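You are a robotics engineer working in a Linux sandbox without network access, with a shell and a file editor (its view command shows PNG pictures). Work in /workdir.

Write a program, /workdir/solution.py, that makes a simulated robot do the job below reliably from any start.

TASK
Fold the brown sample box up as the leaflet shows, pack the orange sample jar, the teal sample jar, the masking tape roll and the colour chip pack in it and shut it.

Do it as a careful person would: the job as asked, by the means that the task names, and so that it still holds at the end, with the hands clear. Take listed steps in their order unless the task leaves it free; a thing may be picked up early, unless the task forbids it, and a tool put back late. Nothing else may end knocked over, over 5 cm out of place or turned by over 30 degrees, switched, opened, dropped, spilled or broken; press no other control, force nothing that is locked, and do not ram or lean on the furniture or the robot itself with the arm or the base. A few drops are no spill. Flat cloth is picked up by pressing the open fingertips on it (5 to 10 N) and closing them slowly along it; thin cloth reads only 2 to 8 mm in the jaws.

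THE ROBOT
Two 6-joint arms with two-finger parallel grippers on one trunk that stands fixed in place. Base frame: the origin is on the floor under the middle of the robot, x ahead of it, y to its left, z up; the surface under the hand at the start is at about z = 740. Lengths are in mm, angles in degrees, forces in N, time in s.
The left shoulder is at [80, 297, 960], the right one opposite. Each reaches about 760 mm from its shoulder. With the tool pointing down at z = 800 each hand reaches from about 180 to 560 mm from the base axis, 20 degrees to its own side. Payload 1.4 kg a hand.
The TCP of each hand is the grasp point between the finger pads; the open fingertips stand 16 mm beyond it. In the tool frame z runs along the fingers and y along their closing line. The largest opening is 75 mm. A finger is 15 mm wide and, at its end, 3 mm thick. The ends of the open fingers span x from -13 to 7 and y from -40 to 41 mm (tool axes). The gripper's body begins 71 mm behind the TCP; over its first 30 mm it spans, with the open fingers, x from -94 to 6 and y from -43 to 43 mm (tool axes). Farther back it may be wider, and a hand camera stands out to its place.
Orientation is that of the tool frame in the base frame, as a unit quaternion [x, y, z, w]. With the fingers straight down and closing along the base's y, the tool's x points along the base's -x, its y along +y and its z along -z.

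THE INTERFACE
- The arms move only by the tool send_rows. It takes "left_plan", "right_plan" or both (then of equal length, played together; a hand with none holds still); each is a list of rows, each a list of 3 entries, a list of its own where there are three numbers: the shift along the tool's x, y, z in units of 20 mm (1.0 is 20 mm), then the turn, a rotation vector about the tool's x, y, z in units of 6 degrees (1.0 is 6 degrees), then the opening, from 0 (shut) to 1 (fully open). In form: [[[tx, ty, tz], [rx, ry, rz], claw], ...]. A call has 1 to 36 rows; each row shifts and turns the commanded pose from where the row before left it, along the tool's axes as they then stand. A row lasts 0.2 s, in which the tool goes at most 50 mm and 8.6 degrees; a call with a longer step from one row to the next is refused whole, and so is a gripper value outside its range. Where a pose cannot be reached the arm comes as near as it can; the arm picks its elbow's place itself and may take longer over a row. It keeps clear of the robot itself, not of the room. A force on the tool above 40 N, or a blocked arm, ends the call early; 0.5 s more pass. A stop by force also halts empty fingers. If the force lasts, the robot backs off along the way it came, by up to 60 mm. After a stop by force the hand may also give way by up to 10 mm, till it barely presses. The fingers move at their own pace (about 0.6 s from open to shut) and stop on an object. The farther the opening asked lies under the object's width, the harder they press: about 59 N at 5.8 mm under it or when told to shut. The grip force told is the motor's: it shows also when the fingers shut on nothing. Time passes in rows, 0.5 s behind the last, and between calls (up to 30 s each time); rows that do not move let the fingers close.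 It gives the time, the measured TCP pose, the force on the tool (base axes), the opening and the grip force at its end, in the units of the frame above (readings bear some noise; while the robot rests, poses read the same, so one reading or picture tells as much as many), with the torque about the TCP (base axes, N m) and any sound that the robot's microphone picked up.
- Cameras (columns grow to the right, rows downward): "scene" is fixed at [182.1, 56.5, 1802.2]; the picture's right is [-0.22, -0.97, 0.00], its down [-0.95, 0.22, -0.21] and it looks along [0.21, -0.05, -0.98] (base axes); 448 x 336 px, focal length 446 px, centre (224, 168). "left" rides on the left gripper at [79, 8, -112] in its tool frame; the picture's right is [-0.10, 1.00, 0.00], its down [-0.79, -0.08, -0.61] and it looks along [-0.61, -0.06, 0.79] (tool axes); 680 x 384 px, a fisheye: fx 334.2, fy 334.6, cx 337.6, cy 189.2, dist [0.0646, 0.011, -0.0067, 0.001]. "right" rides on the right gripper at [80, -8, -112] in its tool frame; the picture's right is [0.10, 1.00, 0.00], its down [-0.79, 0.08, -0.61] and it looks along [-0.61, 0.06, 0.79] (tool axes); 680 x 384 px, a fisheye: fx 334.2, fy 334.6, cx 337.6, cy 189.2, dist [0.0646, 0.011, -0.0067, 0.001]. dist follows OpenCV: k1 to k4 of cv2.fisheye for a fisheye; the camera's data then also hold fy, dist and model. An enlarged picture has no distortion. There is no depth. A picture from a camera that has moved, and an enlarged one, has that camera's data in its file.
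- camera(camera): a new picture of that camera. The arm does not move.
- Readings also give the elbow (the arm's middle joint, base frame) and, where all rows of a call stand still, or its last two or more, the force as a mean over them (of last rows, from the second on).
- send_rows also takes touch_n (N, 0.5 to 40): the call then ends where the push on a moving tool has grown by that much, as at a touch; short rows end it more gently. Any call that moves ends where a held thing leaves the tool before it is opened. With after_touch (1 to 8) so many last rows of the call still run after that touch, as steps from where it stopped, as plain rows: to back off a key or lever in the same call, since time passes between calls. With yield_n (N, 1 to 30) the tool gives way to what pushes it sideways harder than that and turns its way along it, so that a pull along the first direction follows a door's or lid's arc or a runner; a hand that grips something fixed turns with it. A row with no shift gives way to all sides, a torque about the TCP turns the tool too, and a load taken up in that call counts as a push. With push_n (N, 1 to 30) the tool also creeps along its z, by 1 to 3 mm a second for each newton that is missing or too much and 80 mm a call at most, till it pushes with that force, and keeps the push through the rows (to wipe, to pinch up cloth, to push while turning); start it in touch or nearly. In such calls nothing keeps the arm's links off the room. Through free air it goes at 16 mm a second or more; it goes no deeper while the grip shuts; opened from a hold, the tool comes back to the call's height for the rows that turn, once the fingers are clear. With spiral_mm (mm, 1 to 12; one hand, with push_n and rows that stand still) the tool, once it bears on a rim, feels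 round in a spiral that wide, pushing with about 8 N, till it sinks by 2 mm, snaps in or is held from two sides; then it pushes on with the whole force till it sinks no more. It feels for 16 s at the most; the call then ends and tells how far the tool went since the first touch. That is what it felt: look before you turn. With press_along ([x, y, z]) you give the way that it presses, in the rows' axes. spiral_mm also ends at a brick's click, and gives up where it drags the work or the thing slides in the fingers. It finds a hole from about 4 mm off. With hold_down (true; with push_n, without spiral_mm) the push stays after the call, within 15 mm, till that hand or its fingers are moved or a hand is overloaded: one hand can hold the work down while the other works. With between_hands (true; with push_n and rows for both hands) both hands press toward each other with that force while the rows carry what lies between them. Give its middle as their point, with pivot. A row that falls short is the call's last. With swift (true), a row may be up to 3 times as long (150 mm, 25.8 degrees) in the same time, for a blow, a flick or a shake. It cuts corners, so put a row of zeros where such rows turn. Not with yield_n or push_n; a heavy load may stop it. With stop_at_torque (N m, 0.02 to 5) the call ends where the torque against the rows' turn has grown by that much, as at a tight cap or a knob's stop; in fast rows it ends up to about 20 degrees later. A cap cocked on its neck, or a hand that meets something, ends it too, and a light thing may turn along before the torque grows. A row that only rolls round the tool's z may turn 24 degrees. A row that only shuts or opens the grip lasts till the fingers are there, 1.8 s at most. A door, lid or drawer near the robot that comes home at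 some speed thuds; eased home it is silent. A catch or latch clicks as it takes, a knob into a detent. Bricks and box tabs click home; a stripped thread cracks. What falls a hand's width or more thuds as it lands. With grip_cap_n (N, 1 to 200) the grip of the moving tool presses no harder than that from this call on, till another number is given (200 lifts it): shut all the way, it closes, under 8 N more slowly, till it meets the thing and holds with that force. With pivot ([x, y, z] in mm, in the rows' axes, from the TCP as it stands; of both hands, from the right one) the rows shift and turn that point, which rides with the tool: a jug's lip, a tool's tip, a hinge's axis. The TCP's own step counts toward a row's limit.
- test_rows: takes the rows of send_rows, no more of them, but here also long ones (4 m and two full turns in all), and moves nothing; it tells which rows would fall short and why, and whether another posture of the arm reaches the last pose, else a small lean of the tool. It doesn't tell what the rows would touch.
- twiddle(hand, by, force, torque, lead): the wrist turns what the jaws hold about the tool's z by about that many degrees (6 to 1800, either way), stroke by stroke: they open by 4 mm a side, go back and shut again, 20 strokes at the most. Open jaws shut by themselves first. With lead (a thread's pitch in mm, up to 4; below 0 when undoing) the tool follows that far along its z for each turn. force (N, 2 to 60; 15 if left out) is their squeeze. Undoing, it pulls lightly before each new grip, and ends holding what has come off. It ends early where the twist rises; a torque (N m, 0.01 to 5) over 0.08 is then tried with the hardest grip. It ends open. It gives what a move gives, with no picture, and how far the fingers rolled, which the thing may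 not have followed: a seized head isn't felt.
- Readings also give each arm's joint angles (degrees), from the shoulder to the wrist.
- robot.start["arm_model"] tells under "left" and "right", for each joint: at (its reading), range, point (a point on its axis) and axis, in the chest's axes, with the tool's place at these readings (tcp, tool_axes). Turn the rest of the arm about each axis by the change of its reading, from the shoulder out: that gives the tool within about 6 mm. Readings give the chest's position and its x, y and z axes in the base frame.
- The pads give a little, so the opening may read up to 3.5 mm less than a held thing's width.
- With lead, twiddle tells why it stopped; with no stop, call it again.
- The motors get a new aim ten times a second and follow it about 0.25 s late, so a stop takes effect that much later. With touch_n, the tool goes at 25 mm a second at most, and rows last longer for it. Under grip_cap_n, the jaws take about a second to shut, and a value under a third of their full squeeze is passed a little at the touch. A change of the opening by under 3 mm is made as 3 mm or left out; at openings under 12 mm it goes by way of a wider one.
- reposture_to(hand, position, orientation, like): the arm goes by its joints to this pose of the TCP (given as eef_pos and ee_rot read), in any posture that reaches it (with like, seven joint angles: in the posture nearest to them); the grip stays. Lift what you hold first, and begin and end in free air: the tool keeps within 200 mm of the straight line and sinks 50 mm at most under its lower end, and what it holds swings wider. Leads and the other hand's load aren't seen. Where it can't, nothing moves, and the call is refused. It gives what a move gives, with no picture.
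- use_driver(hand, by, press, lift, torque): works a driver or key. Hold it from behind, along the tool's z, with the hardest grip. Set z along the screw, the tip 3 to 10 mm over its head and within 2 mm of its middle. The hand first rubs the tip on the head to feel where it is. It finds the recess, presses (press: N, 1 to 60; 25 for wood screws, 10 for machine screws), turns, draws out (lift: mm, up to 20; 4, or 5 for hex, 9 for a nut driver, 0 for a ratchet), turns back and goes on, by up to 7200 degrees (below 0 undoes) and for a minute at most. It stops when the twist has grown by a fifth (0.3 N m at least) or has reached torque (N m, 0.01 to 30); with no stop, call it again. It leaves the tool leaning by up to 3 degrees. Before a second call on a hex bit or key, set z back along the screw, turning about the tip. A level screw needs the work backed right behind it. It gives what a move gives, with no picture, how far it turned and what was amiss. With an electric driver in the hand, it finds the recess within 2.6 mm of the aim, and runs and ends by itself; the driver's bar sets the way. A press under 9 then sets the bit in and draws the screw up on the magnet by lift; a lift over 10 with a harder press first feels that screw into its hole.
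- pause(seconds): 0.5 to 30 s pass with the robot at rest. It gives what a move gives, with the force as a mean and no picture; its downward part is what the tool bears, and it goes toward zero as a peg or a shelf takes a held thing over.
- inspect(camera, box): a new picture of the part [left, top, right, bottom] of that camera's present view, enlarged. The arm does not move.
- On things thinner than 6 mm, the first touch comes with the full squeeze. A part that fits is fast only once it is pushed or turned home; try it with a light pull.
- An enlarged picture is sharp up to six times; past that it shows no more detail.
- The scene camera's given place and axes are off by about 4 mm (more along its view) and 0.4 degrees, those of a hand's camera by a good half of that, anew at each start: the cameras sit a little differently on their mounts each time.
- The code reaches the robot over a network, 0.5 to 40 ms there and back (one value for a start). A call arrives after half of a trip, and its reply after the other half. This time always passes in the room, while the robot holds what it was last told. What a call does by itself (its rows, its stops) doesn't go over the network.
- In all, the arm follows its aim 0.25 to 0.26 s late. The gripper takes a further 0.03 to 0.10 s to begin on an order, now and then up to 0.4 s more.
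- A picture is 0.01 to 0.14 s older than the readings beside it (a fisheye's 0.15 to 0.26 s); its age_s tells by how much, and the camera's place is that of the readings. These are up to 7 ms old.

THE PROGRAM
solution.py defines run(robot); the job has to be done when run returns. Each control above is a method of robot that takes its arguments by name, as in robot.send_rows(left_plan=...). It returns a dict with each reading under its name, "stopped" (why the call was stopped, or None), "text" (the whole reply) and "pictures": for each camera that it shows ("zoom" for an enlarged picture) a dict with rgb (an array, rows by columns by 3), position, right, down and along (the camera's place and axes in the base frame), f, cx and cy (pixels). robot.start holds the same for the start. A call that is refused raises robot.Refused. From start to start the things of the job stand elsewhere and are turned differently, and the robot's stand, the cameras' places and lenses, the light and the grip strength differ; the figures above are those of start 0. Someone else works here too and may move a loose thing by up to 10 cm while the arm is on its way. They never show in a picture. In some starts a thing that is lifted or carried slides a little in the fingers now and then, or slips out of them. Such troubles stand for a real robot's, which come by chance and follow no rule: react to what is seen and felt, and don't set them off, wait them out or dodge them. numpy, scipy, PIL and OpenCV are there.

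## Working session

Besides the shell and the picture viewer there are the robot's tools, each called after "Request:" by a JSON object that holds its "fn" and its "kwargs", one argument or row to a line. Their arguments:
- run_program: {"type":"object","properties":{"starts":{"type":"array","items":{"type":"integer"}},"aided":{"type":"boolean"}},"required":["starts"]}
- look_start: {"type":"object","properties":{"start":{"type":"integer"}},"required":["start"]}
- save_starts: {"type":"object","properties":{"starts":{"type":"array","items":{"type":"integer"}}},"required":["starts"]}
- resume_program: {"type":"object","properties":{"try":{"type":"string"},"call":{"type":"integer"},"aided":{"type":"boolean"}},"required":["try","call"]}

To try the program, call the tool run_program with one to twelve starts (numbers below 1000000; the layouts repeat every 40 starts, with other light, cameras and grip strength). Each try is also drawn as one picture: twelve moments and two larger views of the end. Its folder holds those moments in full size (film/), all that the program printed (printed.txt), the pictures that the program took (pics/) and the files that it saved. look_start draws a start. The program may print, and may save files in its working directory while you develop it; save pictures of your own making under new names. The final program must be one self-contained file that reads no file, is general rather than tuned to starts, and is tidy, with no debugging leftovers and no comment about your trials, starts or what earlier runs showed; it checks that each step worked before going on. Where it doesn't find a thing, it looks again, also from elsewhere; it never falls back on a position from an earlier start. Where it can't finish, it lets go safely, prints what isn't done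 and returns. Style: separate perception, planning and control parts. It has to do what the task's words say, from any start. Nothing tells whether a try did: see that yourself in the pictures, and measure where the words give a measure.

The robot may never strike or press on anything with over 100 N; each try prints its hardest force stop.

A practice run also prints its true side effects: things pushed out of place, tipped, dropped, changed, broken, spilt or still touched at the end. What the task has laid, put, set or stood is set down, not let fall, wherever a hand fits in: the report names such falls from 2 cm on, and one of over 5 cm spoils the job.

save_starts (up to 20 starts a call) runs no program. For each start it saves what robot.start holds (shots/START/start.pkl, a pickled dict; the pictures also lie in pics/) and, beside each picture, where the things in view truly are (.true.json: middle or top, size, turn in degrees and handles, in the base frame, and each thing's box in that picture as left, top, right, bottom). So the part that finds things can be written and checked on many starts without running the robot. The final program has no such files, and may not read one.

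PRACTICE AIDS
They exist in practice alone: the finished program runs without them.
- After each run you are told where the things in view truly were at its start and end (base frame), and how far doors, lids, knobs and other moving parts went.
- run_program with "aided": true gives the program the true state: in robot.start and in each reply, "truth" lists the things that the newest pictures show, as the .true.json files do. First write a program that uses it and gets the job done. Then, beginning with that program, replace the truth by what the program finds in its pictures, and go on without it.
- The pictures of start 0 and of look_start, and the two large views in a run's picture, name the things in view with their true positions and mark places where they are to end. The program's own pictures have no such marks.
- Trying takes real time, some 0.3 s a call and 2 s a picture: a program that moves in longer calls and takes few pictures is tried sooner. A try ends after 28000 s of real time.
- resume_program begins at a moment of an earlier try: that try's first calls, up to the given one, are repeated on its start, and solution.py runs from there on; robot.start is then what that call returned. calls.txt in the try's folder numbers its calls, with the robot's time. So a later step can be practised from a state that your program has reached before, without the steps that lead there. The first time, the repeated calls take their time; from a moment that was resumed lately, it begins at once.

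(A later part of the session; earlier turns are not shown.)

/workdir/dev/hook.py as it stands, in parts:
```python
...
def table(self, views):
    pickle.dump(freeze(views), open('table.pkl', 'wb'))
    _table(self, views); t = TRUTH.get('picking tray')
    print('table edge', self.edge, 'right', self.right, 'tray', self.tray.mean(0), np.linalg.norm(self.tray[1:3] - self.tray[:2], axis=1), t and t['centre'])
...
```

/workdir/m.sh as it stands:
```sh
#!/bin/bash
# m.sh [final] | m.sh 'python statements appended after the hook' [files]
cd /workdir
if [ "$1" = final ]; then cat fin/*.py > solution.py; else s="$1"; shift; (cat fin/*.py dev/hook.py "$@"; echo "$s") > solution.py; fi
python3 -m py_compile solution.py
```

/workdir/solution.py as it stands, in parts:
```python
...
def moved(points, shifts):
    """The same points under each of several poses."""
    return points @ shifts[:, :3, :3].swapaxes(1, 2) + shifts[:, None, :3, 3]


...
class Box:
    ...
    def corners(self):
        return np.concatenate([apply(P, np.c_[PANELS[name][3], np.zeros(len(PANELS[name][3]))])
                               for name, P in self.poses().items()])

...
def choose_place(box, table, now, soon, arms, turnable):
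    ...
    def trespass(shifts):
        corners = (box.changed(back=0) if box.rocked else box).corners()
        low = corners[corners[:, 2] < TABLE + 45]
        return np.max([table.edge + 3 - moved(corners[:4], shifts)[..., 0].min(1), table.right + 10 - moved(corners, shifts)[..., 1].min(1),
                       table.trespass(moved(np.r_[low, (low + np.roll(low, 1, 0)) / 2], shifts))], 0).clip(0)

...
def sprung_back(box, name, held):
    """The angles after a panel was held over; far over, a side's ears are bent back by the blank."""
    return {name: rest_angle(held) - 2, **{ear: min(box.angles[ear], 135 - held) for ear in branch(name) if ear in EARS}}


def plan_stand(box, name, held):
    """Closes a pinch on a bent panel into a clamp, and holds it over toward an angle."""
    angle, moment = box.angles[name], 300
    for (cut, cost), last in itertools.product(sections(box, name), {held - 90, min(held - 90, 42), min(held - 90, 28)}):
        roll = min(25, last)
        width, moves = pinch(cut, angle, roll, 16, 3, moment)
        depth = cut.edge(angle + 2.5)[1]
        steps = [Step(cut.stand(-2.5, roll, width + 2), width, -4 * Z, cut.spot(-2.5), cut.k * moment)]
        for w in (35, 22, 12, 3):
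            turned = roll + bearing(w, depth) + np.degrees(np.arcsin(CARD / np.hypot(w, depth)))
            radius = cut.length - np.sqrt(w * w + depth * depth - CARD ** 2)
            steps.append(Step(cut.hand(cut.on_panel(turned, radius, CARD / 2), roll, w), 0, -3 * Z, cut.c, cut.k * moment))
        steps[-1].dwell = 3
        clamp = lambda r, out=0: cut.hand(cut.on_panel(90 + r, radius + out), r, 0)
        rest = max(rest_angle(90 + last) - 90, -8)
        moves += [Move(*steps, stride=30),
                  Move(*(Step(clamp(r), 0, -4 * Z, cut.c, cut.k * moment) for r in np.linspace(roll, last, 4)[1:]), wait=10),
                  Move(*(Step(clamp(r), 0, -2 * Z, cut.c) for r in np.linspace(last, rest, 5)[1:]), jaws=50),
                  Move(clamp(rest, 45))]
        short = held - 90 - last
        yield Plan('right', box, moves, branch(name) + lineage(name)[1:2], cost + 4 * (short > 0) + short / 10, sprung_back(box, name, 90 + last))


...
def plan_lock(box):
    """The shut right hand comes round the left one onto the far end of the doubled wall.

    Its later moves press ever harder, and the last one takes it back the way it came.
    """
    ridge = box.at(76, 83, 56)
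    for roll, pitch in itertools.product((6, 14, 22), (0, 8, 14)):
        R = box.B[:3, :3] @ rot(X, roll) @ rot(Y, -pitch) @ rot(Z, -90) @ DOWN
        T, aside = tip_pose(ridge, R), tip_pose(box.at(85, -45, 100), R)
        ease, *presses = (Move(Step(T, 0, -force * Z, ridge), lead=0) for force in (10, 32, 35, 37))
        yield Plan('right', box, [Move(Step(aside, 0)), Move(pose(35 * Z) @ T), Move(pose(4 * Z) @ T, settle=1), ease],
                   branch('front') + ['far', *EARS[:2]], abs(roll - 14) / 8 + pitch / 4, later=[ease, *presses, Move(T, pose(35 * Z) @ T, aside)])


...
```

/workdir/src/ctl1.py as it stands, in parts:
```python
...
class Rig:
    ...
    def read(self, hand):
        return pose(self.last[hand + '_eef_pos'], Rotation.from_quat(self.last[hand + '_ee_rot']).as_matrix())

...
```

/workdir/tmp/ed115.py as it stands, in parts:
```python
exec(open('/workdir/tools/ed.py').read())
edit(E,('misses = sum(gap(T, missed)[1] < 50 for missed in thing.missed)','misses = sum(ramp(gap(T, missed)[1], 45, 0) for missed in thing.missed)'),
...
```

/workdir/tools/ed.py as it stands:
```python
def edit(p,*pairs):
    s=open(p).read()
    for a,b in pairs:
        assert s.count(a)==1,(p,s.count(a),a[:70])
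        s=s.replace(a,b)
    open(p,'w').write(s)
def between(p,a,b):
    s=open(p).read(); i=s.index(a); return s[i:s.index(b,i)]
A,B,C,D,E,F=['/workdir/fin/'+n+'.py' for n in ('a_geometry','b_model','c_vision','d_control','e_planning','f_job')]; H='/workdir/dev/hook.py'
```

```bash
cd /workdir; cat > tmp/ed116.py <<'X'
exec(open('/workdir/tools/ed.py').read())
edit(E,('''        return np.max([table.edge + 3 - moved(corners[:4], shifts)[..., 0].min(1), table.right + 10''','''        return np.max([table.edge + 3 - moved(corners[:4], shifts)[..., 0].min(1),
                       table.right + 10'''),
('''cost + 4 * (short > 0) + short / 10, sprung_back(''','''cost + 4 * (short > 0) + short / 10,
                   sprung_back('''),
('''abs(roll - 14) / 8 + pitch / 4, later=[ease''','''abs(roll - 14) / 8 + pitch / 4,
                   later=[ease'''))
X
python3 tmp/ed116.py; ./m.sh final; cp solution.py solution_114.py; rm -rf fin_114; cp -r fin fin_114; diff solution_112.py solution.py; python3 -c "import solution"
```

```text
328c328,331
<     """A thing to be packed: its size, its spot in the box, the paints of its top, and its pose once it has been seen."""
---
>     """A thing to be packed: its size, its spot in the box, the paints of its top, and its pose once it has been seen.
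> 
>     `missed` lists the poses from which a hand has gone for it in vain.
>     """
332c335
<         self.spot, self.pattern, self.T, self.fell = spot, pattern, None, False
---
>         self.spot, self.pattern, self.T, self.fell, self.missed = spot, pattern, None, False, []
770,771c773,775
< PAINTS = {'orange': (0.62, 0.9, 0.17, 0.4), 'teal': (-0.95, 0.0, 0.35, 0.14), 'cream': (0.1, 0.32, 0.08, 0.13),
<           'yellow': (0.15, 1.3, 0.16, 0.45), 'pink': (0.42, -0.13, 0.16, 0.16)}
---
> # The tints in which each paint shows (red, yellow and their ranges); orange turns pale where it mirrors a lamp.
> PAINTS = {'orange': [(0.62, 0.9, 0.17, 0.4), (0.48, 0.36, 0.1, 0.15)], 'teal': [(-0.95, 0.0, 0.35, 0.14)],
>           'cream': [(0.1, 0.32, 0.08, 0.13)], 'yellow': [(0.15, 1.3, 0.16, 0.45)], 'pink': [(0.42, -0.13, 0.16, 0.16)]}
776,777c780,782
<     usual_red, usual_yellow, red_range, yellow_range = PAINTS[paint]
<     like = ramp(np.hypot((red.clip(-1, 0.68) - usual_red) / red_range, (yellow.clip(-1, 1.15) - usual_yellow) / yellow_range), 2, 1)
---
>     red, yellow = red.clip(-1, 0.68), yellow.clip(-1, 1.15)
>     like = ramp(np.min([np.hypot((red - usual_red) / red_range, (yellow - usual_yellow) / yellow_range)
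>                         for usual_red, usual_yellow, red_range, yellow_range in PAINTS[paint]], 0), 2, 1)
1220c1225,1228
<         """Room that the arm has along the plan, also if the box stood shifted. Where it presses, it aims well beyond."""
---
>         """Room that the arm has along the plan, also if the box stood shifted.
> 
>         The robot guards its body by the poses aimed at, which lie off the true ones by the joints' offsets and give.
>         """
1223,1224c1231,1232
<             if np.linalg.norm(step.wrench[:3]) > 6:
<                 aim[:] = step.T @ inv(chain(self.hand, q)) @ chain(self.hand, q - offset + 1.15 * give(self.hand, q, step.wrench))
---
>             lead = 1.15 * give(self.hand, q, step.wrench) if np.linalg.norm(step.wrench[:3]) > 6 else 0
>             aim[:] = aim @ inv(chain(self.hand, q)) @ chain(self.hand, q - offset + lead)
1282c1290,1291
<         return np.max([table.edge + 3 - moved(corners[:4], shifts)[..., 0].min(1), table.right + 10 - moved(corners, shifts)[..., 1].min(1),
---
>         return np.max([table.edge + 3 - moved(corners[:4], shifts)[..., 0].min(1),
>                        table.right + 10 - moved(corners, shifts)[..., 1].min(1),
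1453c1462,1463
<         yield Plan('right', box, moves, branch(name) + lineage(name)[1:2], cost + 4 * (short > 0) + short / 10, sprung_back(box, name, 90 + last))
---
>         yield Plan('right', box, moves, branch(name) + lineage(name)[1:2], cost + 4 * (short > 0) + short / 10,
>                    sprung_back(box, name, 90 + last))
1580c1590,1591
<                    branch('front') + ['far', *EARS[:2]], abs(roll - 14) / 8 + pitch / 4, later=[ease, *presses, Move(T, pose(35 * Z) @ T, aside)])
---
>                    branch('front') + ['far', *EARS[:2]], abs(roll - 14) / 8 + pitch / 4,
>                    later=[ease, *presses, Move(T, pose(35 * Z) @ T, aside)])
1704c1715
<     """Grips a thing, with the fingertips well away from the tray's rim. The later move lifts it."""
---
>     """Grips a thing, the fingertips well off the tray's rim; after a miss, from another side. The later move lifts it."""
1708a1720,1721
>         misses = sum(ramp(gap(T, missed)[1], 45, 0) for missed in thing.missed)
>         cost = grip_cost(hand, pitch) + max(14 - from_rim, 0) / 3 + (widest - wide) / 5 + 5 * misses
1712,1713c1725
<             ['base'], grip_cost(hand, pitch) + max(14 - from_rim, 0) / 3 + (widest - wide) / 5, things=[table, *others],
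<             later=[Move(pose(60 * Z) @ T, stride=15)])
---
>             ['base'], cost, things=[table, *others], later=[Move(pose(60 * Z) @ T, stride=15)])
2194a2207
>         thing.missed.append(plan.steps[0].T)
2205c2218
<         arm.load, thing.fell = thing, False
---
>         arm.load, thing.fell, thing.missed = thing, False, []
```

Request:
{"fn": "run_program", "kwargs": {
  "starts": [491,497,520,525,531,534,537,546,549,552,557,558]
}}

```text
start 491: the program ran to its end; ended at 2506 s after 1202 calls; force stops 1, the hardest at 42 N; side effects: none; picture: runs/114_start491/film.png
truly, at the start (base frame, mm): brown sample box middle [372.0, -251.0, 741.0], turned -177.0 degrees; orange sample jar middle [351.0, 112.0, 759.0], turned -86.0 degrees; brown sample box inside top [372.0, -252.0, 743.0], turned -177.0 degrees; teal sample jar middle [357.0, 36.0, 759.0], turned -86.0 degrees; masking tape roll middle [441.0, 117.0, 753.0], turned -176.0 degrees; colour chip pack middle [447.0, 41.0, 753.0], turned -86.0 degrees; brown sample box right front ear middle [248.0, -145.0, 741.0], turned to -0.0 degrees (shut 90.0, open 0.0); brown sample box front wall middle [365.0, -138.0, 741.0], turned to -0.0 degrees (shut 90.0, open 0.0); brown sample box wall top middle [364.0, -108.0, 741.0], turned to -0.0 degrees (shut 90.0, open 0.0); folded teal t-shirt middle [414.0, 328.0, 792.0], turned -90.0 degrees; brown sample box inner wall middle [362.0, -78.0, 741.0], turned to -0.0 degrees (shut 90.0, open 0.0); brown sample box right side middle [254.0, -257.0, 741.0], turned to 0.0 degrees (shut 90.0, open 0.0); folded teal t-shirt middle [427.0, 327.0, 771.0], turned -89.0 degrees; folded teal t-shirt middle [418.0, 330.0, 750.0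], turned -91.0 degrees; brown sample box left front ear middle [483.0, -132.0, 741.0], turned to -0.0 degrees (shut 90.0, open 0.0); brown sample box left side middle [490.0, -244.0, 741.0], turned to 0.0 degrees (shut 90.0, open 0.0)
truly, at the end (base frame, mm): brown sample box middle [425.0, -210.0, 741.0], turned 174.0 degrees; teal sample jar middle [368.0, -254.0, 758.0], turned -29.0 degrees; masking tape roll middle [449.0, -204.0, 752.0], turned 127.0 degrees; colour chip pack middle [393.0, -188.0, 752.0], turned 25.0 degrees; folded teal t-shirt middle [414.0, 328.0, 792.0], turned -90.0 degrees; folded teal t-shirt middle [427.0, 327.0, 771.0], turned -89.0 degrees; folded teal t-shirt middle [418.0, 330.0, 750.0], turned -91.0 degrees; mini roller sleeve middle [267.0, -771.0, 770.0], turned 180.0 degrees; sanding block middle [357.0, -725.0, 758.0], turned -90.0 degrees; brown sample box right back ear middle [355.0, -286.0, 768.0], turned to 89.5 degrees (shut 90.0, open 0.0); brown sample box back wall middle [416.0, -297.0, 768.0], turned to 87.7 degrees (shut 90.0, open 0.0); stencil brush middle [267.0, -829.0, 781.0], turned 180.0 degrees; brown sample box right lid wing middle [338.0, -205.0, 770.0], turned to 90.3 degrees (shut 90.0, open 0.0); brown sample box right side middle [334.0, -200.0, 768.0], turned to 89.7 degrees (shut 90.0, open 0.0); brown sample box lid middle [424.0, -217.0, 791.0], turned to 94.6 degrees (shut 90.0, open 0.0); picking tray middle [414.0, 93.0, 747.0], turned -85.0 degrees
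truly, parts that move: brown sample box right front ear turns from 90 (shut) to 0 (open) degrees: -0 at the start, -27 to 148 on the way, 89.6 at the end; brown sample box front wall turns from 90 (shut) to 0 (open) degrees: -0 at the start, -0.2 to 91.1 on the way, 89.5 at the end; brown sample box wall top turns from 90 (shut) to 0 (open) degrees: -0 at the start, -0.2 to 96.4 on the way, 90.6 at the end; brown sample box inner wall turns from 90 (shut) to 0 (open) degrees: -0 at the start, -0 to 118 on the way, 88.7 at the end; brown sample box right side turns from 90 (shut) to 0 (open) degrees: 0 at the start, 0 to 145.9 on the way, 89.7 at the end; brown sample box left front ear turns from 90 (shut) to 0 (open) degrees: -0 at the start, -24.4 to 145.7 on the way, 89.6 at the end; brown sample box left side turns from 90 (shut) to 0 (open) degrees: 0 at the start, 0 to 146.5 on the way, 89.7 at the end; brown sample box right back ear turns from 90 (shut) to 0 (open) degrees: 0 at the start, -27 to 150.8 on the way, 89.5 at the end

start 497: the program ran to its end; ended at 2454 s after 1102 calls; force stops 0; side effects: kit brush tipped; kit brush was pushed out of place; picture: runs/114_start497/film.png
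truly, at the start (base frame, mm): brown sample box middle [404.0, -114.0, 741.0], turned -171.0 degrees; orange sample jar middle [305.0, 228.0, 759.0], turned -87.0 degrees; brown sample box inside top [404.0, -115.0, 743.0], turned -171.0 degrees; teal sample jar middle [309.0, 152.0, 759.0], turned -87.0 degrees; masking tape roll middle [395.0, 231.0, 753.0], turned -177.0 degrees; colour chip pack middle [399.0, 155.0, 753.0], turned -87.0 degrees; picking tray middle [355.0, 193.0, 747.0], turned -87.0 degrees; brown sample box right front ear middle [270.0, -21.0, 741.0], turned to -0.0 degrees (shut 90.0, open 0.0); brown sample box right side middle [287.0, -132.0, 741.0], turned to -0.0 degrees (shut 90.0, open 0.0); brown sample box front wall middle [386.0, -2.0, 741.0], turned to -0.0 degrees (shut 90.0, open 0.0); brown sample box wall top middle [382.0, 28.0, 741.0], turned to 0.0 degrees (shut 90.0, open 0.0); brown sample box inner wall middle [377.0, 57.0, 741.0], turned to 0.0 degrees (shut 90.0, open 0.0); brown sample box right back ear middle [305.0, -243.0, 741.0], turned to 0.0 degrees (shut 90.0, open 0.0); folded teal t-shirt middle [364.0, 478.0, 792.0], turned -90.0 degrees; brown sample box back wall middle [422.0, -226.0, 741.0], turned to -0.0 degrees (shut 90.0, open 0.0); folded teal t-shirt middle [377.0, 477.0, 771.0], turned -89.0 degrees
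truly, at the end (base frame, mm): brown sample box middle [423.0, -175.0, 741.0], turned 161.0 degrees; orange sample jar middle [305.0, 228.0, 759.0], turned -87.0 degrees; brown sample box inside top [423.0, -177.0, 743.0], turned 161.0 degrees; teal sample jar middle [309.0, 152.0, 759.0], turned -87.0 degrees; masking tape roll middle [395.0, 231.0, 753.0], turned -177.0 degrees; colour chip pack middle [399.0, 155.0, 753.0], turned -87.0 degrees; brown sample box lid flap middle [352.0, -387.0, 915.0], turned to 1.1 degrees (shut 90.0, open 0.0); folded teal t-shirt middle [364.0, 478.0, 792.0], turned -90.0 degrees; folded teal t-shirt middle [377.0, 477.0, 771.0], turned -89.0 degrees; folded teal t-shirt middle [368.0, 480.0, 750.0], turned -91.0 degrees; sanding block middle [307.0, -575.0, 758.0], turned -90.0 degrees; mini roller sleeve middle [217.0, -621.0, 770.0], turned 180.0 degrees; brown sample box right lid wing middle [264.0, -309.0, 826.0], turned to 0.3 degrees (shut 90.0, open 0.0); brown sample box lid middle [367.0, -342.0, 823.0], turned to 53.5 degrees (shut 90.0, open 0.0); stencil brush middle [238.0, -687.0, 759.0], turned -115.0 degrees; brown sample box left lid wing middle [468.0, -378.0, 826.0], turned to 0.3 degrees (shut 90.0, open 0.0)
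truly, parts that move: brown sample box right front ear turns from 90 (shut) to 0 (open) degrees: -0 at the start, -31 to 146.3 on the way, 89.6 at the end; brown sample box right side turns from 90 (shut) to 0 (open) degrees: -0 at the start, -0 to 149 on the way, 89.3 at the end; brown sample box front wall turns from 90 (shut) to 0 (open) degrees: -0 at the start, -0.4 to 90.6 on the way, 89.6 at the end; brown sample box wall top turns from 90 (shut) to 0 (open) degrees: 0 at the start, -0.2 to 89.8 on the way, 76.4 at the end; brown sample box inner wall turns from 90 (shut) to 0 (open) degrees: 0 at the start, 0 to 118.5 on the way, 102.7 at the end; brown sample box right back ear turns from 90 (shut) to 0 (open) degrees: 0 at the start, -31.5 to 147.3 on the way, 87.4 at the end; brown sample box back wall turns from 90 (shut) to 0 (open) degrees: -0 at the start, -1.1 to 9.2 on the way, 9.2 at the end; brown sample box right lid wing turns from 90 (shut) to 0 (open) degrees: 0 at the start, 0 to 0.4 on the way, 0.3 at the end
Stopped because the back wall would not stay up. Not done: raising the back wall, folding the wings, folding the tuck flap, packing the things, shutting the lid.

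start 520: the program ran to its end; ended at 2045 s after 971 calls; force stops 1, the hardest at 40 N; side effects: none; picture: runs/114_start520/film.png
truly, at the start (base frame, mm): brown sample box middle [478.0, -85.0, 741.0], turned -155.0 degrees; orange sample jar middle [434.0, 301.0, 759.0], turned -90.0 degrees; brown sample box inside top [479.0, -87.0, 743.0], turned -155.0 degrees; teal sample jar middle [434.0, 225.0, 759.0], turned -90.0 degrees; masking tape roll middle [524.0, 299.0, 753.0], turned -180.0 degrees; colour chip pack middle [524.0, 223.0, 753.0], turned -90.0 degrees; brown sample box right front ear middle [324.0, -32.0, 741.0], turned to 0.0 degrees (shut 90.0, open 0.0); picking tray middle [482.0, 263.0, 747.0], turned -90.0 degrees; brown sample box right side middle [371.0, -135.0, 741.0], turned to -0.0 degrees (shut 90.0, open 0.0); brown sample box wall top middle [418.0, 45.0, 741.0], turned to 0.0 degrees (shut 90.0, open 0.0); brown sample box front wall middle [431.0, 18.0, 741.0], turned to 0.0 degrees (shut 90.0, open 0.0); brown sample box inner wall middle [406.0, 72.0, 741.0], turned to 0.0 degrees (shut 90.0, open 0.0); folded teal t-shirt middle [414.0, 478.0, 792.0], turned -90.0 degrees; folded teal t-shirt middle [427.0, 477.0, 771.0], turned -89.0 degrees; folded teal t-shirt middle [418.0, 480.0, 750.0], turned -91.0 degrees; brown sample box right back ear middle [418.0, -237.0, 741.0], turned to -0.0 degrees (shut 90.0, open 0.0)
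truly, at the end (base frame, mm): brown sample box middle [380.0, -70.0, 741.0], turned -177.0 degrees; orange sample jar middle [396.0, -114.0, 758.0], turned -87.0 degrees; brown sample box inside top [380.0, -72.0, 743.0], turned -177.0 degrees; teal sample jar middle [336.0, -119.0, 758.0], turned -3.0 degrees; masking tape roll middle [416.0, -44.0, 752.0], turned 148.0 degrees; colour chip pack middle [342.0, -48.0, 752.0], turned -147.0 degrees; folded teal t-shirt middle [414.0, 478.0, 792.0], turned -90.0 degrees; mini roller sleeve middle [267.0, -621.0, 770.0], turned 180.0 degrees; folded teal t-shirt middle [427.0, 477.0, 771.0], turned -89.0 degrees; stencil brush middle [267.0, -679.0, 781.0], turned 180.0 degrees; sanding block middle [356.0, -577.0, 758.0], turned -92.0 degrees; folded teal t-shirt middle [418.0, 480.0, 750.0], turned -91.0 degrees; pink tape roll middle [267.0, -746.0, 749.0], turned 180.0 degrees; picking tray middle [482.0, 263.0, 747.0], turned -90.0 degrees; green tape roll middle [267.0, -829.0, 749.0], turned 180.0 degrees; wooden caddy middle [478.0, -775.0, 775.0], turned -90.0 degrees
truly, parts that move: brown sample box right front ear turns from 90 (shut) to 0 (open) degrees: 0 at the start, -26.1 to 147.1 on the way, 89.6 at the end; brown sample box right side turns from 90 (shut) to 0 (open) degrees: -0 at the start, -0 to 147.3 on the way, 89.7 at the end; brown sample box wall top turns from 90 (shut) to 0 (open) degrees: 0 at the start, -0.3 to 90.6 on the way, 87.4 at the end; brown sample box front wall turns from 90 (shut) to 0 (open) degrees: 0 at the start, -0.1 to 91.1 on the way, 89.5 at the end; brown sample box inner wall turns from 90 (shut) to 0 (open) degrees: 0 at the start, 0 to 125.8 on the way, 91.8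 at the end; brown sample box right back ear turns from 90 (shut) to 0 (open) degrees: -0 at the start, -26.4 to 145.3 on the way, 89.6 at the end; brown sample box back wall turns from 90 (shut) to 0 (open) degrees: -0 at the start, -1.1 to 90.5 on the way, 87.8 at the end; brown sample box lid turns from 90 (shut) to 0 (open) degrees: 0 at the start, -0.9 to 94.6 on the way, 94.6 at the end

start 525: the program ran to its end; ended at 1848 s after 855 calls; force stops 1, the hardest at 40 N; side effects: none; picture: runs/114_start525/film.png
truly, at the start (base frame, mm): brown sample box middle [521.0, -169.0, 741.0], turned 167.0 degrees; orange sample jar middle [527.0, 232.0, 759.0], turned -85.0 degrees; brown sample box inside top [521.0, -171.0, 743.0], turned 167.0 degrees; teal sample jar middle [533.0, 156.0, 759.0], turned -85.0 degrees; masking tape roll middle [616.0, 237.0, 753.0], turned -175.0 degrees; colour chip pack middle [623.0, 162.0, 753.0], turned -85.0 degrees; brown sample box right side middle [406.0, -142.0, 741.0], turned to 0.0 degrees (shut 90.0, open 0.0); brown sample box right front ear middle [432.0, -33.0, 741.0], turned to -0.0 degrees (shut 90.0, open 0.0); brown sample box right back ear middle [380.0, -252.0, 741.0], turned to 0.0 degrees (shut 90.0, open 0.0); brown sample box front wall middle [547.0, -59.0, 741.0], turned to -0.0 degrees (shut 90.0, open 0.0); brown sample box wall top middle [554.0, -30.0, 741.0], turned to -0.0 degrees (shut 90.0, open 0.0); picking tray middle [578.0, 198.0, 747.0], turned -85.0 degrees; brown sample box right lid wing middle [365.0, -363.0, 741.0], turned to 0.0 degrees (shut 90.0, open 0.0); brown sample box inner wall middle [561.0, -1.0, 741.0], turned to -0.0 degrees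 (shut 90.0, open 0.0); brown sample box back wall middle [495.0, -279.0, 741.0], turned to -0.0 degrees (shut 90.0, open 0.0); folded teal t-shirt middle [564.0, 428.0, 792.0], turned -90.0 degrees
truly, at the end (base frame, mm): brown sample box middle [445.0, -34.0, 741.0], turned -173.0 degrees; teal sample jar middle [402.0, -88.0, 758.0], turned -80.0 degrees; masking tape roll middle [484.0, -4.0, 752.0], turned -169.0 degrees; colour chip pack middle [407.0, -16.0, 752.0], turned 177.0 degrees; mini roller sleeve middle [417.0, -671.0, 770.0], turned 180.0 degrees; stencil brush middle [417.0, -729.0, 781.0], turned 180.0 degrees; folded teal t-shirt middle [564.0, 428.0, 792.0], turned -90.0 degrees; sanding block middle [507.0, -625.0, 758.0], turned -90.0 degrees; folded teal t-shirt middle [577.0, 427.0, 771.0], turned -89.0 degrees; folded teal t-shirt middle [568.0, 430.0, 750.0], turned -91.0 degrees; pink tape roll middle [417.0, -796.0, 749.0], turned 180.0 degrees
truly, parts that move: brown sample box right side turns from 90 (shut) to 0 (open) degrees: 0 at the start, 0 to 149.8 on the way, 89.7 at the end; brown sample box right front ear turns from 90 (shut) to 0 (open) degrees: -0 at the start, -33.8 to 144.2 on the way, 89.6 at the end; brown sample box right back ear turns from 90 (shut) to 0 (open) degrees: 0 at the start, -34.3 to 147 on the way, 89.5 at the end; brown sample box front wall turns from 90 (shut) to 0 (open) degrees: -0 at the start, -0.1 to 90.5 on the way, 89.5 at the end; brown sample box wall top turns from 90 (shut) to 0 (open) degrees: -0 at the start, -0.3 to 89.9 on the way, 86.9 at the end; brown sample box right lid wing turns from 90 (shut) to 0 (open) degrees: 0 at the start, 0 to 151.1 on the way, 89.6 at the end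; brown sample box inner wall turns from 90 (shut) to 0 (open) degrees: -0 at the start, -0 to 115.6 on the way, 92.3 at the end; brown sample box back wall turns from 90 (shut) to 0 (open) degrees: -0 at the start, -0.9 to 90.5 on the way, 87.7 at the end

start 531: the program ran to its end; ended at 2510 s after 1106 calls; force stops 0; side effects: none; picture: runs/114_start531/film.png
truly, at the start (base frame, mm): brown sample box middle [372.0, -251.0, 741.0], turned -177.0 degrees; orange sample jar middle [351.0, 112.0, 759.0], turned -86.0 degrees; brown sample box inside top [372.0, -252.0, 743.0], turned -177.0 degrees; teal sample jar middle [357.0, 36.0, 759.0], turned -86.0 degrees; masking tape roll middle [441.0, 117.0, 753.0], turned -176.0 degrees; colour chip pack middle [447.0, 41.0, 753.0], turned -86.0 degrees; brown sample box right front ear middle [248.0, -145.0, 741.0], turned to -0.0 degrees (shut 90.0, open 0.0); picking tray middle [402.0, 78.0, 747.0], turned -86.0 degrees; brown sample box wall top middle [364.0, -108.0, 741.0], turned to -0.0 degrees (shut 90.0, open 0.0); brown sample box inner wall middle [362.0, -78.0, 741.0], turned to -0.0 degrees (shut 90.0, open 0.0); brown sample box front wall middle [365.0, -138.0, 741.0], turned to -0.0 degrees (shut 90.0, open 0.0); brown sample box right side middle [254.0, -257.0, 741.0], turned to 0.0 degrees (shut 90.0, open 0.0); folded teal t-shirt middle [414.0, 328.0, 792.0], turned -90.0 degrees; folded teal t-shirt middle [427.0, 327.0, 771.0], turned -89.0 degrees; folded teal t-shirt middle [418.0, 330.0, 750.0], turned -91.0 degrees; brown sample box left front ear middle [483.0, -132.0, 741.0], turned to -0.0 degrees (shut 90.0, open 0.0)
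truly, at the end (base frame, mm): brown sample box middle [307.0, -140.0, 741.0], turned 178.0 degrees; orange sample jar middle [311.0, -178.0, 763.0], turned 59.0 degrees; brown sample box inside top [307.0, -141.0, 743.0], turned 178.0 degrees; teal sample jar middle [249.0, -184.0, 758.0], turned 172.0 degrees; masking tape roll middle [346.0, -112.0, 752.0], turned 102.0 degrees; colour chip pack middle [273.0, -109.0, 752.0], turned 34.0 degrees; brown sample box lid flap middle [299.0, -408.0, 880.0], turned to 58.2 degrees (shut 90.0, open 0.0); folded teal t-shirt middle [414.0, 328.0, 792.0], turned -90.0 degrees; brown sample box right lid wing middle [214.0, -329.0, 834.0], turned to 89.5 degrees (shut 90.0, open 0.0); folded teal t-shirt middle [427.0, 327.0, 771.0], turned -89.0 degrees; brown sample box lid middle [301.0, -339.0, 815.0], turned to -1.7 degrees (shut 90.0, open 0.0); folded teal t-shirt middle [418.0, 330.0, 750.0], turned -91.0 degrees; brown sample box left lid wing middle [389.0, -334.0, 834.0], turned to 87.9 degrees (shut 90.0, open 0.0); mini roller sleeve middle [267.0, -771.0, 770.0], turned 180.0 degrees; sanding block middle [357.0, -725.0, 758.0], turned -90.0 degrees; brown sample box back wall middle [304.0, -248.0, 756.0], turned to 34.0 degrees (shut 90.0, open 0.0)
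truly, parts that move: brown sample box right front ear turns from 90 (shut) to 0 (open) degrees: -0 at the start, -32.9 to 143 on the way, 89.6 at the end; brown sample box wall top turns from 90 (shut) to 0 (open) degrees: -0 at the start, -0.5 to 92.7 on the way, 89.2 at the end; brown sample box inner wall turns from 90 (shut) to 0 (open) degrees: -0 at the start, -0 to 129.7 on the way, 90 at the end; brown sample box front wall turns from 90 (shut) to 0 (open) degrees: -0 at the start, -0.2 to 90.6 on the way, 89.5 at the end; brown sample box right side turns from 90 (shut) to 0 (open) degrees: 0 at the start, 0 to 148 on the way, 89.2 at the end; brown sample box left front ear turns from 90 (shut) to 0 (open) degrees: -0 at the start, -23.5 to 144.9 on the way, 89.6 at the end; brown sample box back wall turns from 90 (shut) to 0 (open) degrees: -0 at the start, -1.2 to 90.5 on the way, 34 at the end; brown sample box right back ear turns from 90 (shut) to 0 (open) degrees: 0 at the start, -32.9 to 150.3 on the way, 88 at the end
Stopped because the colour chip pack could not be put in the box. Not done: packing the things, shutting the lid.

start 534: the program ran to its end; ended at 2001 s after 932 calls; force stops 0; side effects: none; picture: runs/114_start534/film.png
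truly, at the start (base frame, mm): brown sample box middle [449.0, -163.0, 741.0], turned -159.0 degrees; orange sample jar middle [467.0, 205.0, 759.0], turned -99.0 degrees; brown sample box inside top [450.0, -164.0, 743.0], turned -159.0 degrees; teal sample jar middle [455.0, 130.0, 759.0], turned -99.0 degrees; masking tape roll middle [556.0, 189.0, 753.0], turned 171.0 degrees; colour chip pack middle [544.0, 114.0, 753.0], turned -99.0 degrees; brown sample box right front ear middle [299.0, -101.0, 741.0], turned to -0.0 degrees (shut 90.0, open 0.0); brown sample box inner wall middle [387.0, -2.0, 741.0], turned to 0.0 degrees (shut 90.0, open 0.0); brown sample box wall top middle [398.0, -29.0, 741.0], turned to 0.0 degrees (shut 90.0, open 0.0); brown sample box front wall middle [408.0, -57.0, 741.0], turned to -0.0 degrees (shut 90.0, open 0.0); brown sample box right side middle [339.0, -206.0, 741.0], turned to -0.0 degrees (shut 90.0, open 0.0); folded teal t-shirt middle [464.0, 428.0, 792.0], turned -90.0 degrees; folded teal t-shirt middle [477.0, 427.0, 771.0], turned -89.0 degrees; folded teal t-shirt middle [468.0, 430.0, 750.0], turned -91.0 degrees; brown sample box left front ear middle [519.0, -15.0, 741.0], turned to -0.0 degrees (shut 90.0, open 0.0); brown sample box right back ear middle [380.0, -310.0, 741.0], turned to 0.0 degrees (shut 90.0, open 0.0)
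truly, at the end (base frame, mm): brown sample box middle [397.0, -116.0, 741.0], turned 177.0 degrees; orange sample jar middle [407.0, -161.0, 758.0], turned -22.0 degrees; brown sample box inside top [397.0, -117.0, 743.0], turned 177.0 degrees; teal sample jar middle [347.0, -156.0, 758.0], turned -62.0 degrees; masking tape roll middle [439.0, -90.0, 752.0], turned -153.0 degrees; colour chip pack middle [362.0, -89.0, 752.0], turned -73.0 degrees; folded teal t-shirt middle [464.0, 428.0, 792.0], turned -90.0 degrees; mini roller sleeve middle [317.0, -671.0, 770.0], turned -180.0 degrees; folded teal t-shirt middle [477.0, 427.0, 771.0], turned -89.0 degrees; folded teal t-shirt middle [468.0, 430.0, 750.0], turned -91.0 degrees; stencil brush middle [317.0, -729.0, 781.0], turned -180.0 degrees; sanding block middle [407.0, -625.0, 758.0], turned -90.0 degrees; pink tape roll middle [317.0, -796.0, 749.0], turned -180.0 degrees; brown sample box right back ear middle [330.0, -195.0, 768.0], turned to 89.6 degrees (shut 90.0, open 0.0); brown sample box back wall middle [392.0, -203.0, 768.0], turned to 87.8 degrees (shut 90.0, open 0.0)
truly, parts that move: brown sample box right front ear turns from 90 (shut) to 0 (open) degrees: -0 at the start, -27.2 to 146.1 on the way, 89.6 at the end; brown sample box inner wall turns from 90 (shut) to 0 (open) degrees: 0 at the start, -0.1 to 114.9 on the way, 90.3 at the end; brown sample box wall top turns from 90 (shut) to 0 (open) degrees: 0 at the start, -0.1 to 91.7 on the way, 88.9 at the end; brown sample box front wall turns from 90 (shut) to 0 (open) degrees: -0 at the start, -0.2 to 90.8 on the way, 89.5 at the end; brown sample box right side turns from 90 (shut) to 0 (open) degrees: -0 at the start, -0 to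 146 on the way, 89.7 at the end; brown sample box left front ear turns from 90 (shut) to 0 (open) degrees: -0 at the start, -27.8 to 146.1 on the way, 89.6 at the end; brown sample box right back ear turns from 90 (shut) to 0 (open) degrees: 0 at the start, -27.1 to 146.6 on the way, 89.6 at the end; brown sample box back wall turns from 90 (shut) to 0 (open) degrees: -0 at the start, -0.8 to 90.5 on the way, 87.8 at the end

start 537: the program ran to its end; ended at 2019 s after 957 calls; force stops 1, the hardest at 40 N; side effects: none; picture: runs/114_start537/film.png
truly, at the start (base frame, mm): brown sample box middle [404.0, -114.0, 741.0], turned -171.0 degrees; orange sample jar middle [305.0, 228.0, 759.0], turned -87.0 degrees; brown sample box inside top [404.0, -115.0, 743.0], turned -171.0 degrees; teal sample jar middle [309.0, 152.0, 759.0], turned -87.0 degrees; masking tape roll middle [395.0, 231.0, 753.0], turned -177.0 degrees; colour chip pack middle [399.0, 155.0, 753.0], turned -87.0 degrees; brown sample box right front ear middle [270.0, -21.0, 741.0], turned to -0.0 degrees (shut 90.0, open 0.0); picking tray middle [355.0, 193.0, 747.0], turned -87.0 degrees; brown sample box right side middle [287.0, -132.0, 741.0], turned to -0.0 degrees (shut 90.0, open 0.0); brown sample box front wall middle [386.0, -2.0, 741.0], turned to -0.0 degrees (shut 90.0, open 0.0); brown sample box wall top middle [382.0, 28.0, 741.0], turned to 0.0 degrees (shut 90.0, open 0.0); brown sample box inner wall middle [377.0, 57.0, 741.0], turned to 0.0 degrees (shut 90.0, open 0.0); brown sample box right back ear middle [305.0, -243.0, 741.0], turned to 0.0 degrees (shut 90.0, open 0.0); brown sample box back wall middle [422.0, -226.0, 741.0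], turned to -0.0 degrees (shut 90.0, open 0.0); brown sample box left front ear middle [503.0, 16.0, 741.0], turned to -0.0 degrees (shut 90.0, open 0.0); brown sample box left side middle [521.0, -95.0, 741.0], turned to -0.0 degrees (shut 90.0, open 0.0)
truly, at the end (base frame, mm): brown sample box middle [377.0, -89.0, 741.0], turned -179.0 degrees; orange sample jar middle [394.0, -134.0, 758.0], turned -86.0 degrees; teal sample jar middle [334.0, -134.0, 758.0], turned -45.0 degrees; masking tape roll middle [419.0, -62.0, 752.0], turned 146.0 degrees; colour chip pack middle [340.0, -68.0, 752.0], turned -149.0 degrees; folded teal t-shirt middle [364.0, 478.0, 792.0], turned -90.0 degrees; folded teal t-shirt middle [377.0, 477.0, 771.0], turned -89.0 degrees; mini roller sleeve middle [217.0, -621.0, 770.0], turned 180.0 degrees; sanding block middle [307.0, -575.0, 758.0], turned -90.0 degrees; folded teal t-shirt middle [368.0, 480.0, 750.0], turned -91.0 degrees; stencil brush middle [217.0, -679.0, 781.0], turned 180.0 degrees; pink tape roll middle [217.0, -746.0, 749.0], turned 180.0 degrees; picking tray middle [355.0, 193.0, 747.0], turned -87.0 degrees; wooden caddy middle [428.0, -775.0, 775.0], turned -90.0 degrees; green tape roll middle [217.0, -829.0, 749.0], turned 180.0 degrees; brown sample box right back ear middle [316.0, -174.0, 768.0], turned to 89.6 degrees (shut 90.0, open 0.0)
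truly, parts that move: brown sample box right front ear turns from 90 (shut) to 0 (open) degrees: -0 at the start, -32.3 to 144.8 on the way, 89.6 at the end; brown sample box right side turns from 90 (shut) to 0 (open) degrees: -0 at the start, -0 to 149.4 on the way, 89.7 at the end; brown sample box front wall turns from 90 (shut) to 0 (open) degrees: -0 at the start, -0.2 to 90.6 on the way, 89.5 at the end; brown sample box wall top turns from 90 (shut) to 0 (open) degrees: 0 at the start, -0.3 to 90.5 on the way, 87.5 at the end; brown sample box inner wall turns from 90 (shut) to 0 (open) degrees: 0 at the start, 0 to 119.3 on the way, 91.7 at the end; brown sample box right back ear turns from 90 (shut) to 0 (open) degrees: 0 at the start, -32.7 to 142.6 on the way, 89.6 at the end; brown sample box back wall turns from 90 (shut) to 0 (open) degrees: -0 at the start, -0.6 to 90.5 on the way, 87.8 at the end; brown sample box left front ear turns from 90 (shut) to 0 (open) degrees: -0 at the start, -27.8 to 145.4 on the way, 89.6 at the end

start 546: the program ran to its end; ended at 1952 s after 958 calls; force stops 1, the hardest at 40 N; side effects: none; picture: runs/114_start546/film.png
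truly, at the start (base frame, mm): brown sample box middle [404.0, -240.0, 741.0], turned 172.0 degrees; orange sample jar middle [439.0, 96.0, 759.0], turned -90.0 degrees; brown sample box inside top [403.0, -242.0, 743.0], turned 172.0 degrees; teal sample jar middle [438.0, 20.0, 759.0], turned -90.0 degrees; masking tape roll middle [529.0, 93.0, 753.0], turned 180.0 degrees; colour chip pack middle [528.0, 17.0, 753.0], turned -90.0 degrees; brown sample box right front ear middle [302.0, -113.0, 741.0], turned to -0.0 degrees (shut 90.0, open 0.0); brown sample box right side middle [287.0, -224.0, 741.0], turned to 0.0 degrees (shut 90.0, open 0.0); brown sample box front wall middle [419.0, -128.0, 741.0], turned to -0.0 degrees (shut 90.0, open 0.0); brown sample box wall top middle [423.0, -99.0, 741.0], turned to -0.0 degrees (shut 90.0, open 0.0); folded teal t-shirt middle [464.0, 328.0, 792.0], turned -90.0 degrees; brown sample box inner wall middle [427.0, -69.0, 741.0], turned to -0.0 degrees (shut 90.0, open 0.0); folded teal t-shirt middle [477.0, 327.0, 771.0], turned -89.0 degrees; brown sample box right back ear middle [272.0, -336.0, 741.0], turned to 0.0 degrees (shut 90.0, open 0.0); folded teal t-shirt middle [468.0, 330.0, 750.0], turned -91.0 degrees; brown sample box back wall middle [388.0, -353.0, 741.0], turned to -0.0 degrees (shut 90.0, open 0.0)
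truly, at the end (base frame, mm): brown sample box middle [442.0, -214.0, 741.0], turned 167.0 degrees; orange sample jar middle [433.0, -257.0, 758.0], turned -164.0 degrees; brown sample box inside top [441.0, -216.0, 743.0], turned 167.0 degrees; teal sample jar middle [379.0, -247.0, 758.0], turned 158.0 degrees; masking tape roll middle [476.0, -202.0, 752.0], turned 166.0 degrees; colour chip pack middle [403.0, -181.0, 752.0], turned -83.0 degrees; folded teal t-shirt middle [464.0, 328.0, 792.0], turned -90.0 degrees; folded teal t-shirt middle [477.0, 327.0, 771.0], turned -89.0 degrees; brown sample box right back ear middle [363.0, -282.0, 768.0], turned to 89.5 degrees (shut 90.0, open 0.0); folded teal t-shirt middle [468.0, 330.0, 750.0], turned -91.0 degrees; mini roller sleeve middle [317.0, -771.0, 770.0], turned 180.0 degrees; sanding block middle [407.0, -725.0, 758.0], turned -90.0 degrees; brown sample box back wall middle [423.0, -300.0, 768.0], turned to 87.7 degrees (shut 90.0, open 0.0); brown sample box left back ear middle [484.0, -310.0, 768.0], turned to 89.5 degrees (shut 90.0, open 0.0); stencil brush middle [317.0, -829.0, 781.0], turned 180.0 degrees; brown sample box right lid wing middle [356.0, -200.0, 770.0], turned to 90.1 degrees (shut 90.0, open 0.0)
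truly, parts that move: brown sample box right front ear turns from 90 (shut) to 0 (open) degrees: -0 at the start, -46.8 to 147.1 on the way, 89.6 at the end; brown sample box right side turns from 90 (shut) to 0 (open) degrees: 0 at the start, 0 to 153.5 on the way, 89.7 at the end; brown sample box front wall turns from 90 (shut) to 0 (open) degrees: -0 at the start, -0.2 to 90.5 on the way, 89.5 at the end; brown sample box wall top turns from 90 (shut) to 0 (open) degrees: -0 at the start, -0.6 to 92.3 on the way, 90.1 at the end; brown sample box inner wall turns from 90 (shut) to 0 (open) degrees: -0 at the start, -0 to 106.9 on the way, 89.1 at the end; brown sample box right back ear turns from 90 (shut) to 0 (open) degrees: 0 at the start, -47.1 to 148.6 on the way, 89.5 at the end; brown sample box back wall turns from 90 (shut) to 0 (open) degrees: -0 at the start, -1 to 90.5 on the way, 87.7 at the end; brown sample box right lid wing turns from 90 (shut) to 0 (open) degrees: 0 at the start, 0 to 152.5 on the way, 90.1 at the end

start 549: the program ran to its end; ended at 1791 s after 877 calls; force stops 0; side effects: none; picture: runs/114_start549/film.png
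truly, at the start (base frame, mm): brown sample box middle [472.0, -229.0, 741.0], turned -165.0 degrees; orange sample jar middle [457.0, 135.0, 759.0], turned -102.0 degrees; brown sample box inside top [472.0, -231.0, 743.0], turned -165.0 degrees; teal sample jar middle [441.0, 61.0, 759.0], turned -102.0 degrees; masking tape roll middle [544.0, 114.0, 753.0], turned 168.0 degrees; colour chip pack middle [528.0, 40.0, 753.0], turned -102.0 degrees; brown sample box right front ear middle [329.0, -151.0, 741.0], turned to -0.0 degrees (shut 90.0, open 0.0); brown sample box right side middle [358.0, -260.0, 741.0], turned to -0.0 degrees (shut 90.0, open 0.0); brown sample box front wall middle [443.0, -120.0, 741.0], turned to -0.0 degrees (shut 90.0, open 0.0); brown sample box wall top middle [435.0, -91.0, 741.0], turned to 0.0 degrees (shut 90.0, open 0.0); brown sample box inner wall middle [427.0, -62.0, 741.0], turned to 0.0 degrees (shut 90.0, open 0.0); brown sample box right back ear middle [387.0, -368.0, 741.0], turned to 0.0 degrees (shut 90.0, open 0.0); folded teal t-shirt middle [514.0, 328.0, 792.0], turned -90.0 degrees; folded teal t-shirt middle [527.0, 327.0, 771.0], turned -89.0 degrees; folded teal t-shirt middle [518.0, 330.0, 750.0], turned -91.0 degrees; brown sample box back wall middle [501.0, -338.0, 741.0], turned to -0.0 degrees (shut 90.0, open 0.0)
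truly, at the end (base frame, mm): brown sample box middle [444.0, -211.0, 741.0], turned 167.0 degrees; orange sample jar middle [433.0, -253.0, 758.0], turned 174.0 degrees; brown sample box inside top [443.0, -212.0, 743.0], turned 167.0 degrees; teal sample jar middle [386.0, -243.0, 758.0], turned -39.0 degrees; masking tape roll middle [478.0, -201.0, 752.0], turned 150.0 degrees; colour chip pack middle [411.0, -179.0, 752.0], turned 17.0 degrees; folded teal t-shirt middle [514.0, 328.0, 792.0], turned -90.0 degrees; brown sample box right back ear middle [364.0, -278.0, 768.0], turned to 89.8 degrees (shut 90.0, open 0.0); mini roller sleeve middle [367.0, -771.0, 770.0], turned 180.0 degrees; brown sample box back wall middle [424.0, -296.0, 768.0], turned to 87.8 degrees (shut 90.0, open 0.0); folded teal t-shirt middle [527.0, 327.0, 771.0], turned -89.0 degrees; folded teal t-shirt middle [518.0, 330.0, 750.0], turned -91.0 degrees; sanding block middle [457.0, -725.0, 758.0], turned -90.0 degrees; brown sample box left back ear middle [485.0, -306.0, 768.0], turned to 89.7 degrees (shut 90.0, open 0.0); stencil brush middle [367.0, -829.0, 781.0], turned 180.0 degrees; brown sample box right lid wing middle [358.0, -195.0, 770.0], turned to 89.7 degrees (shut 90.0, open 0.0)
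truly, parts that move: brown sample box right front ear turns from 90 (shut) to 0 (open) degrees: -0 at the start, -25.6 to 145.8 on the way, 89.6 at the end; brown sample box right side turns from 90 (shut) to 0 (open) degrees: -0 at the start, -0 to 147.1 on the way, 89.7 at the end; brown sample box front wall turns from 90 (shut) to 0 (open) degrees: -0 at the start, -0.1 to 90.6 on the way, 89.5 at the end; brown sample box wall top turns from 90 (shut) to 0 (open) degrees: 0 at the start, -0.2 to 83.9 on the way, 80.6 at the end; brown sample box inner wall turns from 90 (shut) to 0 (open) degrees: 0 at the start, 0 to 123.8 on the way, 98.5 at the end; brown sample box right back ear turns from 90 (shut) to 0 (open) degrees: 0 at the start, -26 to 147 on the way, 89.8 at the end; brown sample box back wall turns from 90 (shut) to 0 (open) degrees: -0 at the start, -1.1 to 90.5 on the way, 87.8 at the end; brown sample box left side turns from 90 (shut) to 0 (open) degrees: 0 at the start, 0 to 146.7 on the way, 89.7 at the end

start 552: the program ran to its end; ended at 1867 s after 892 calls; force stops 0; side effects: none; picture: runs/114_start552/film.png
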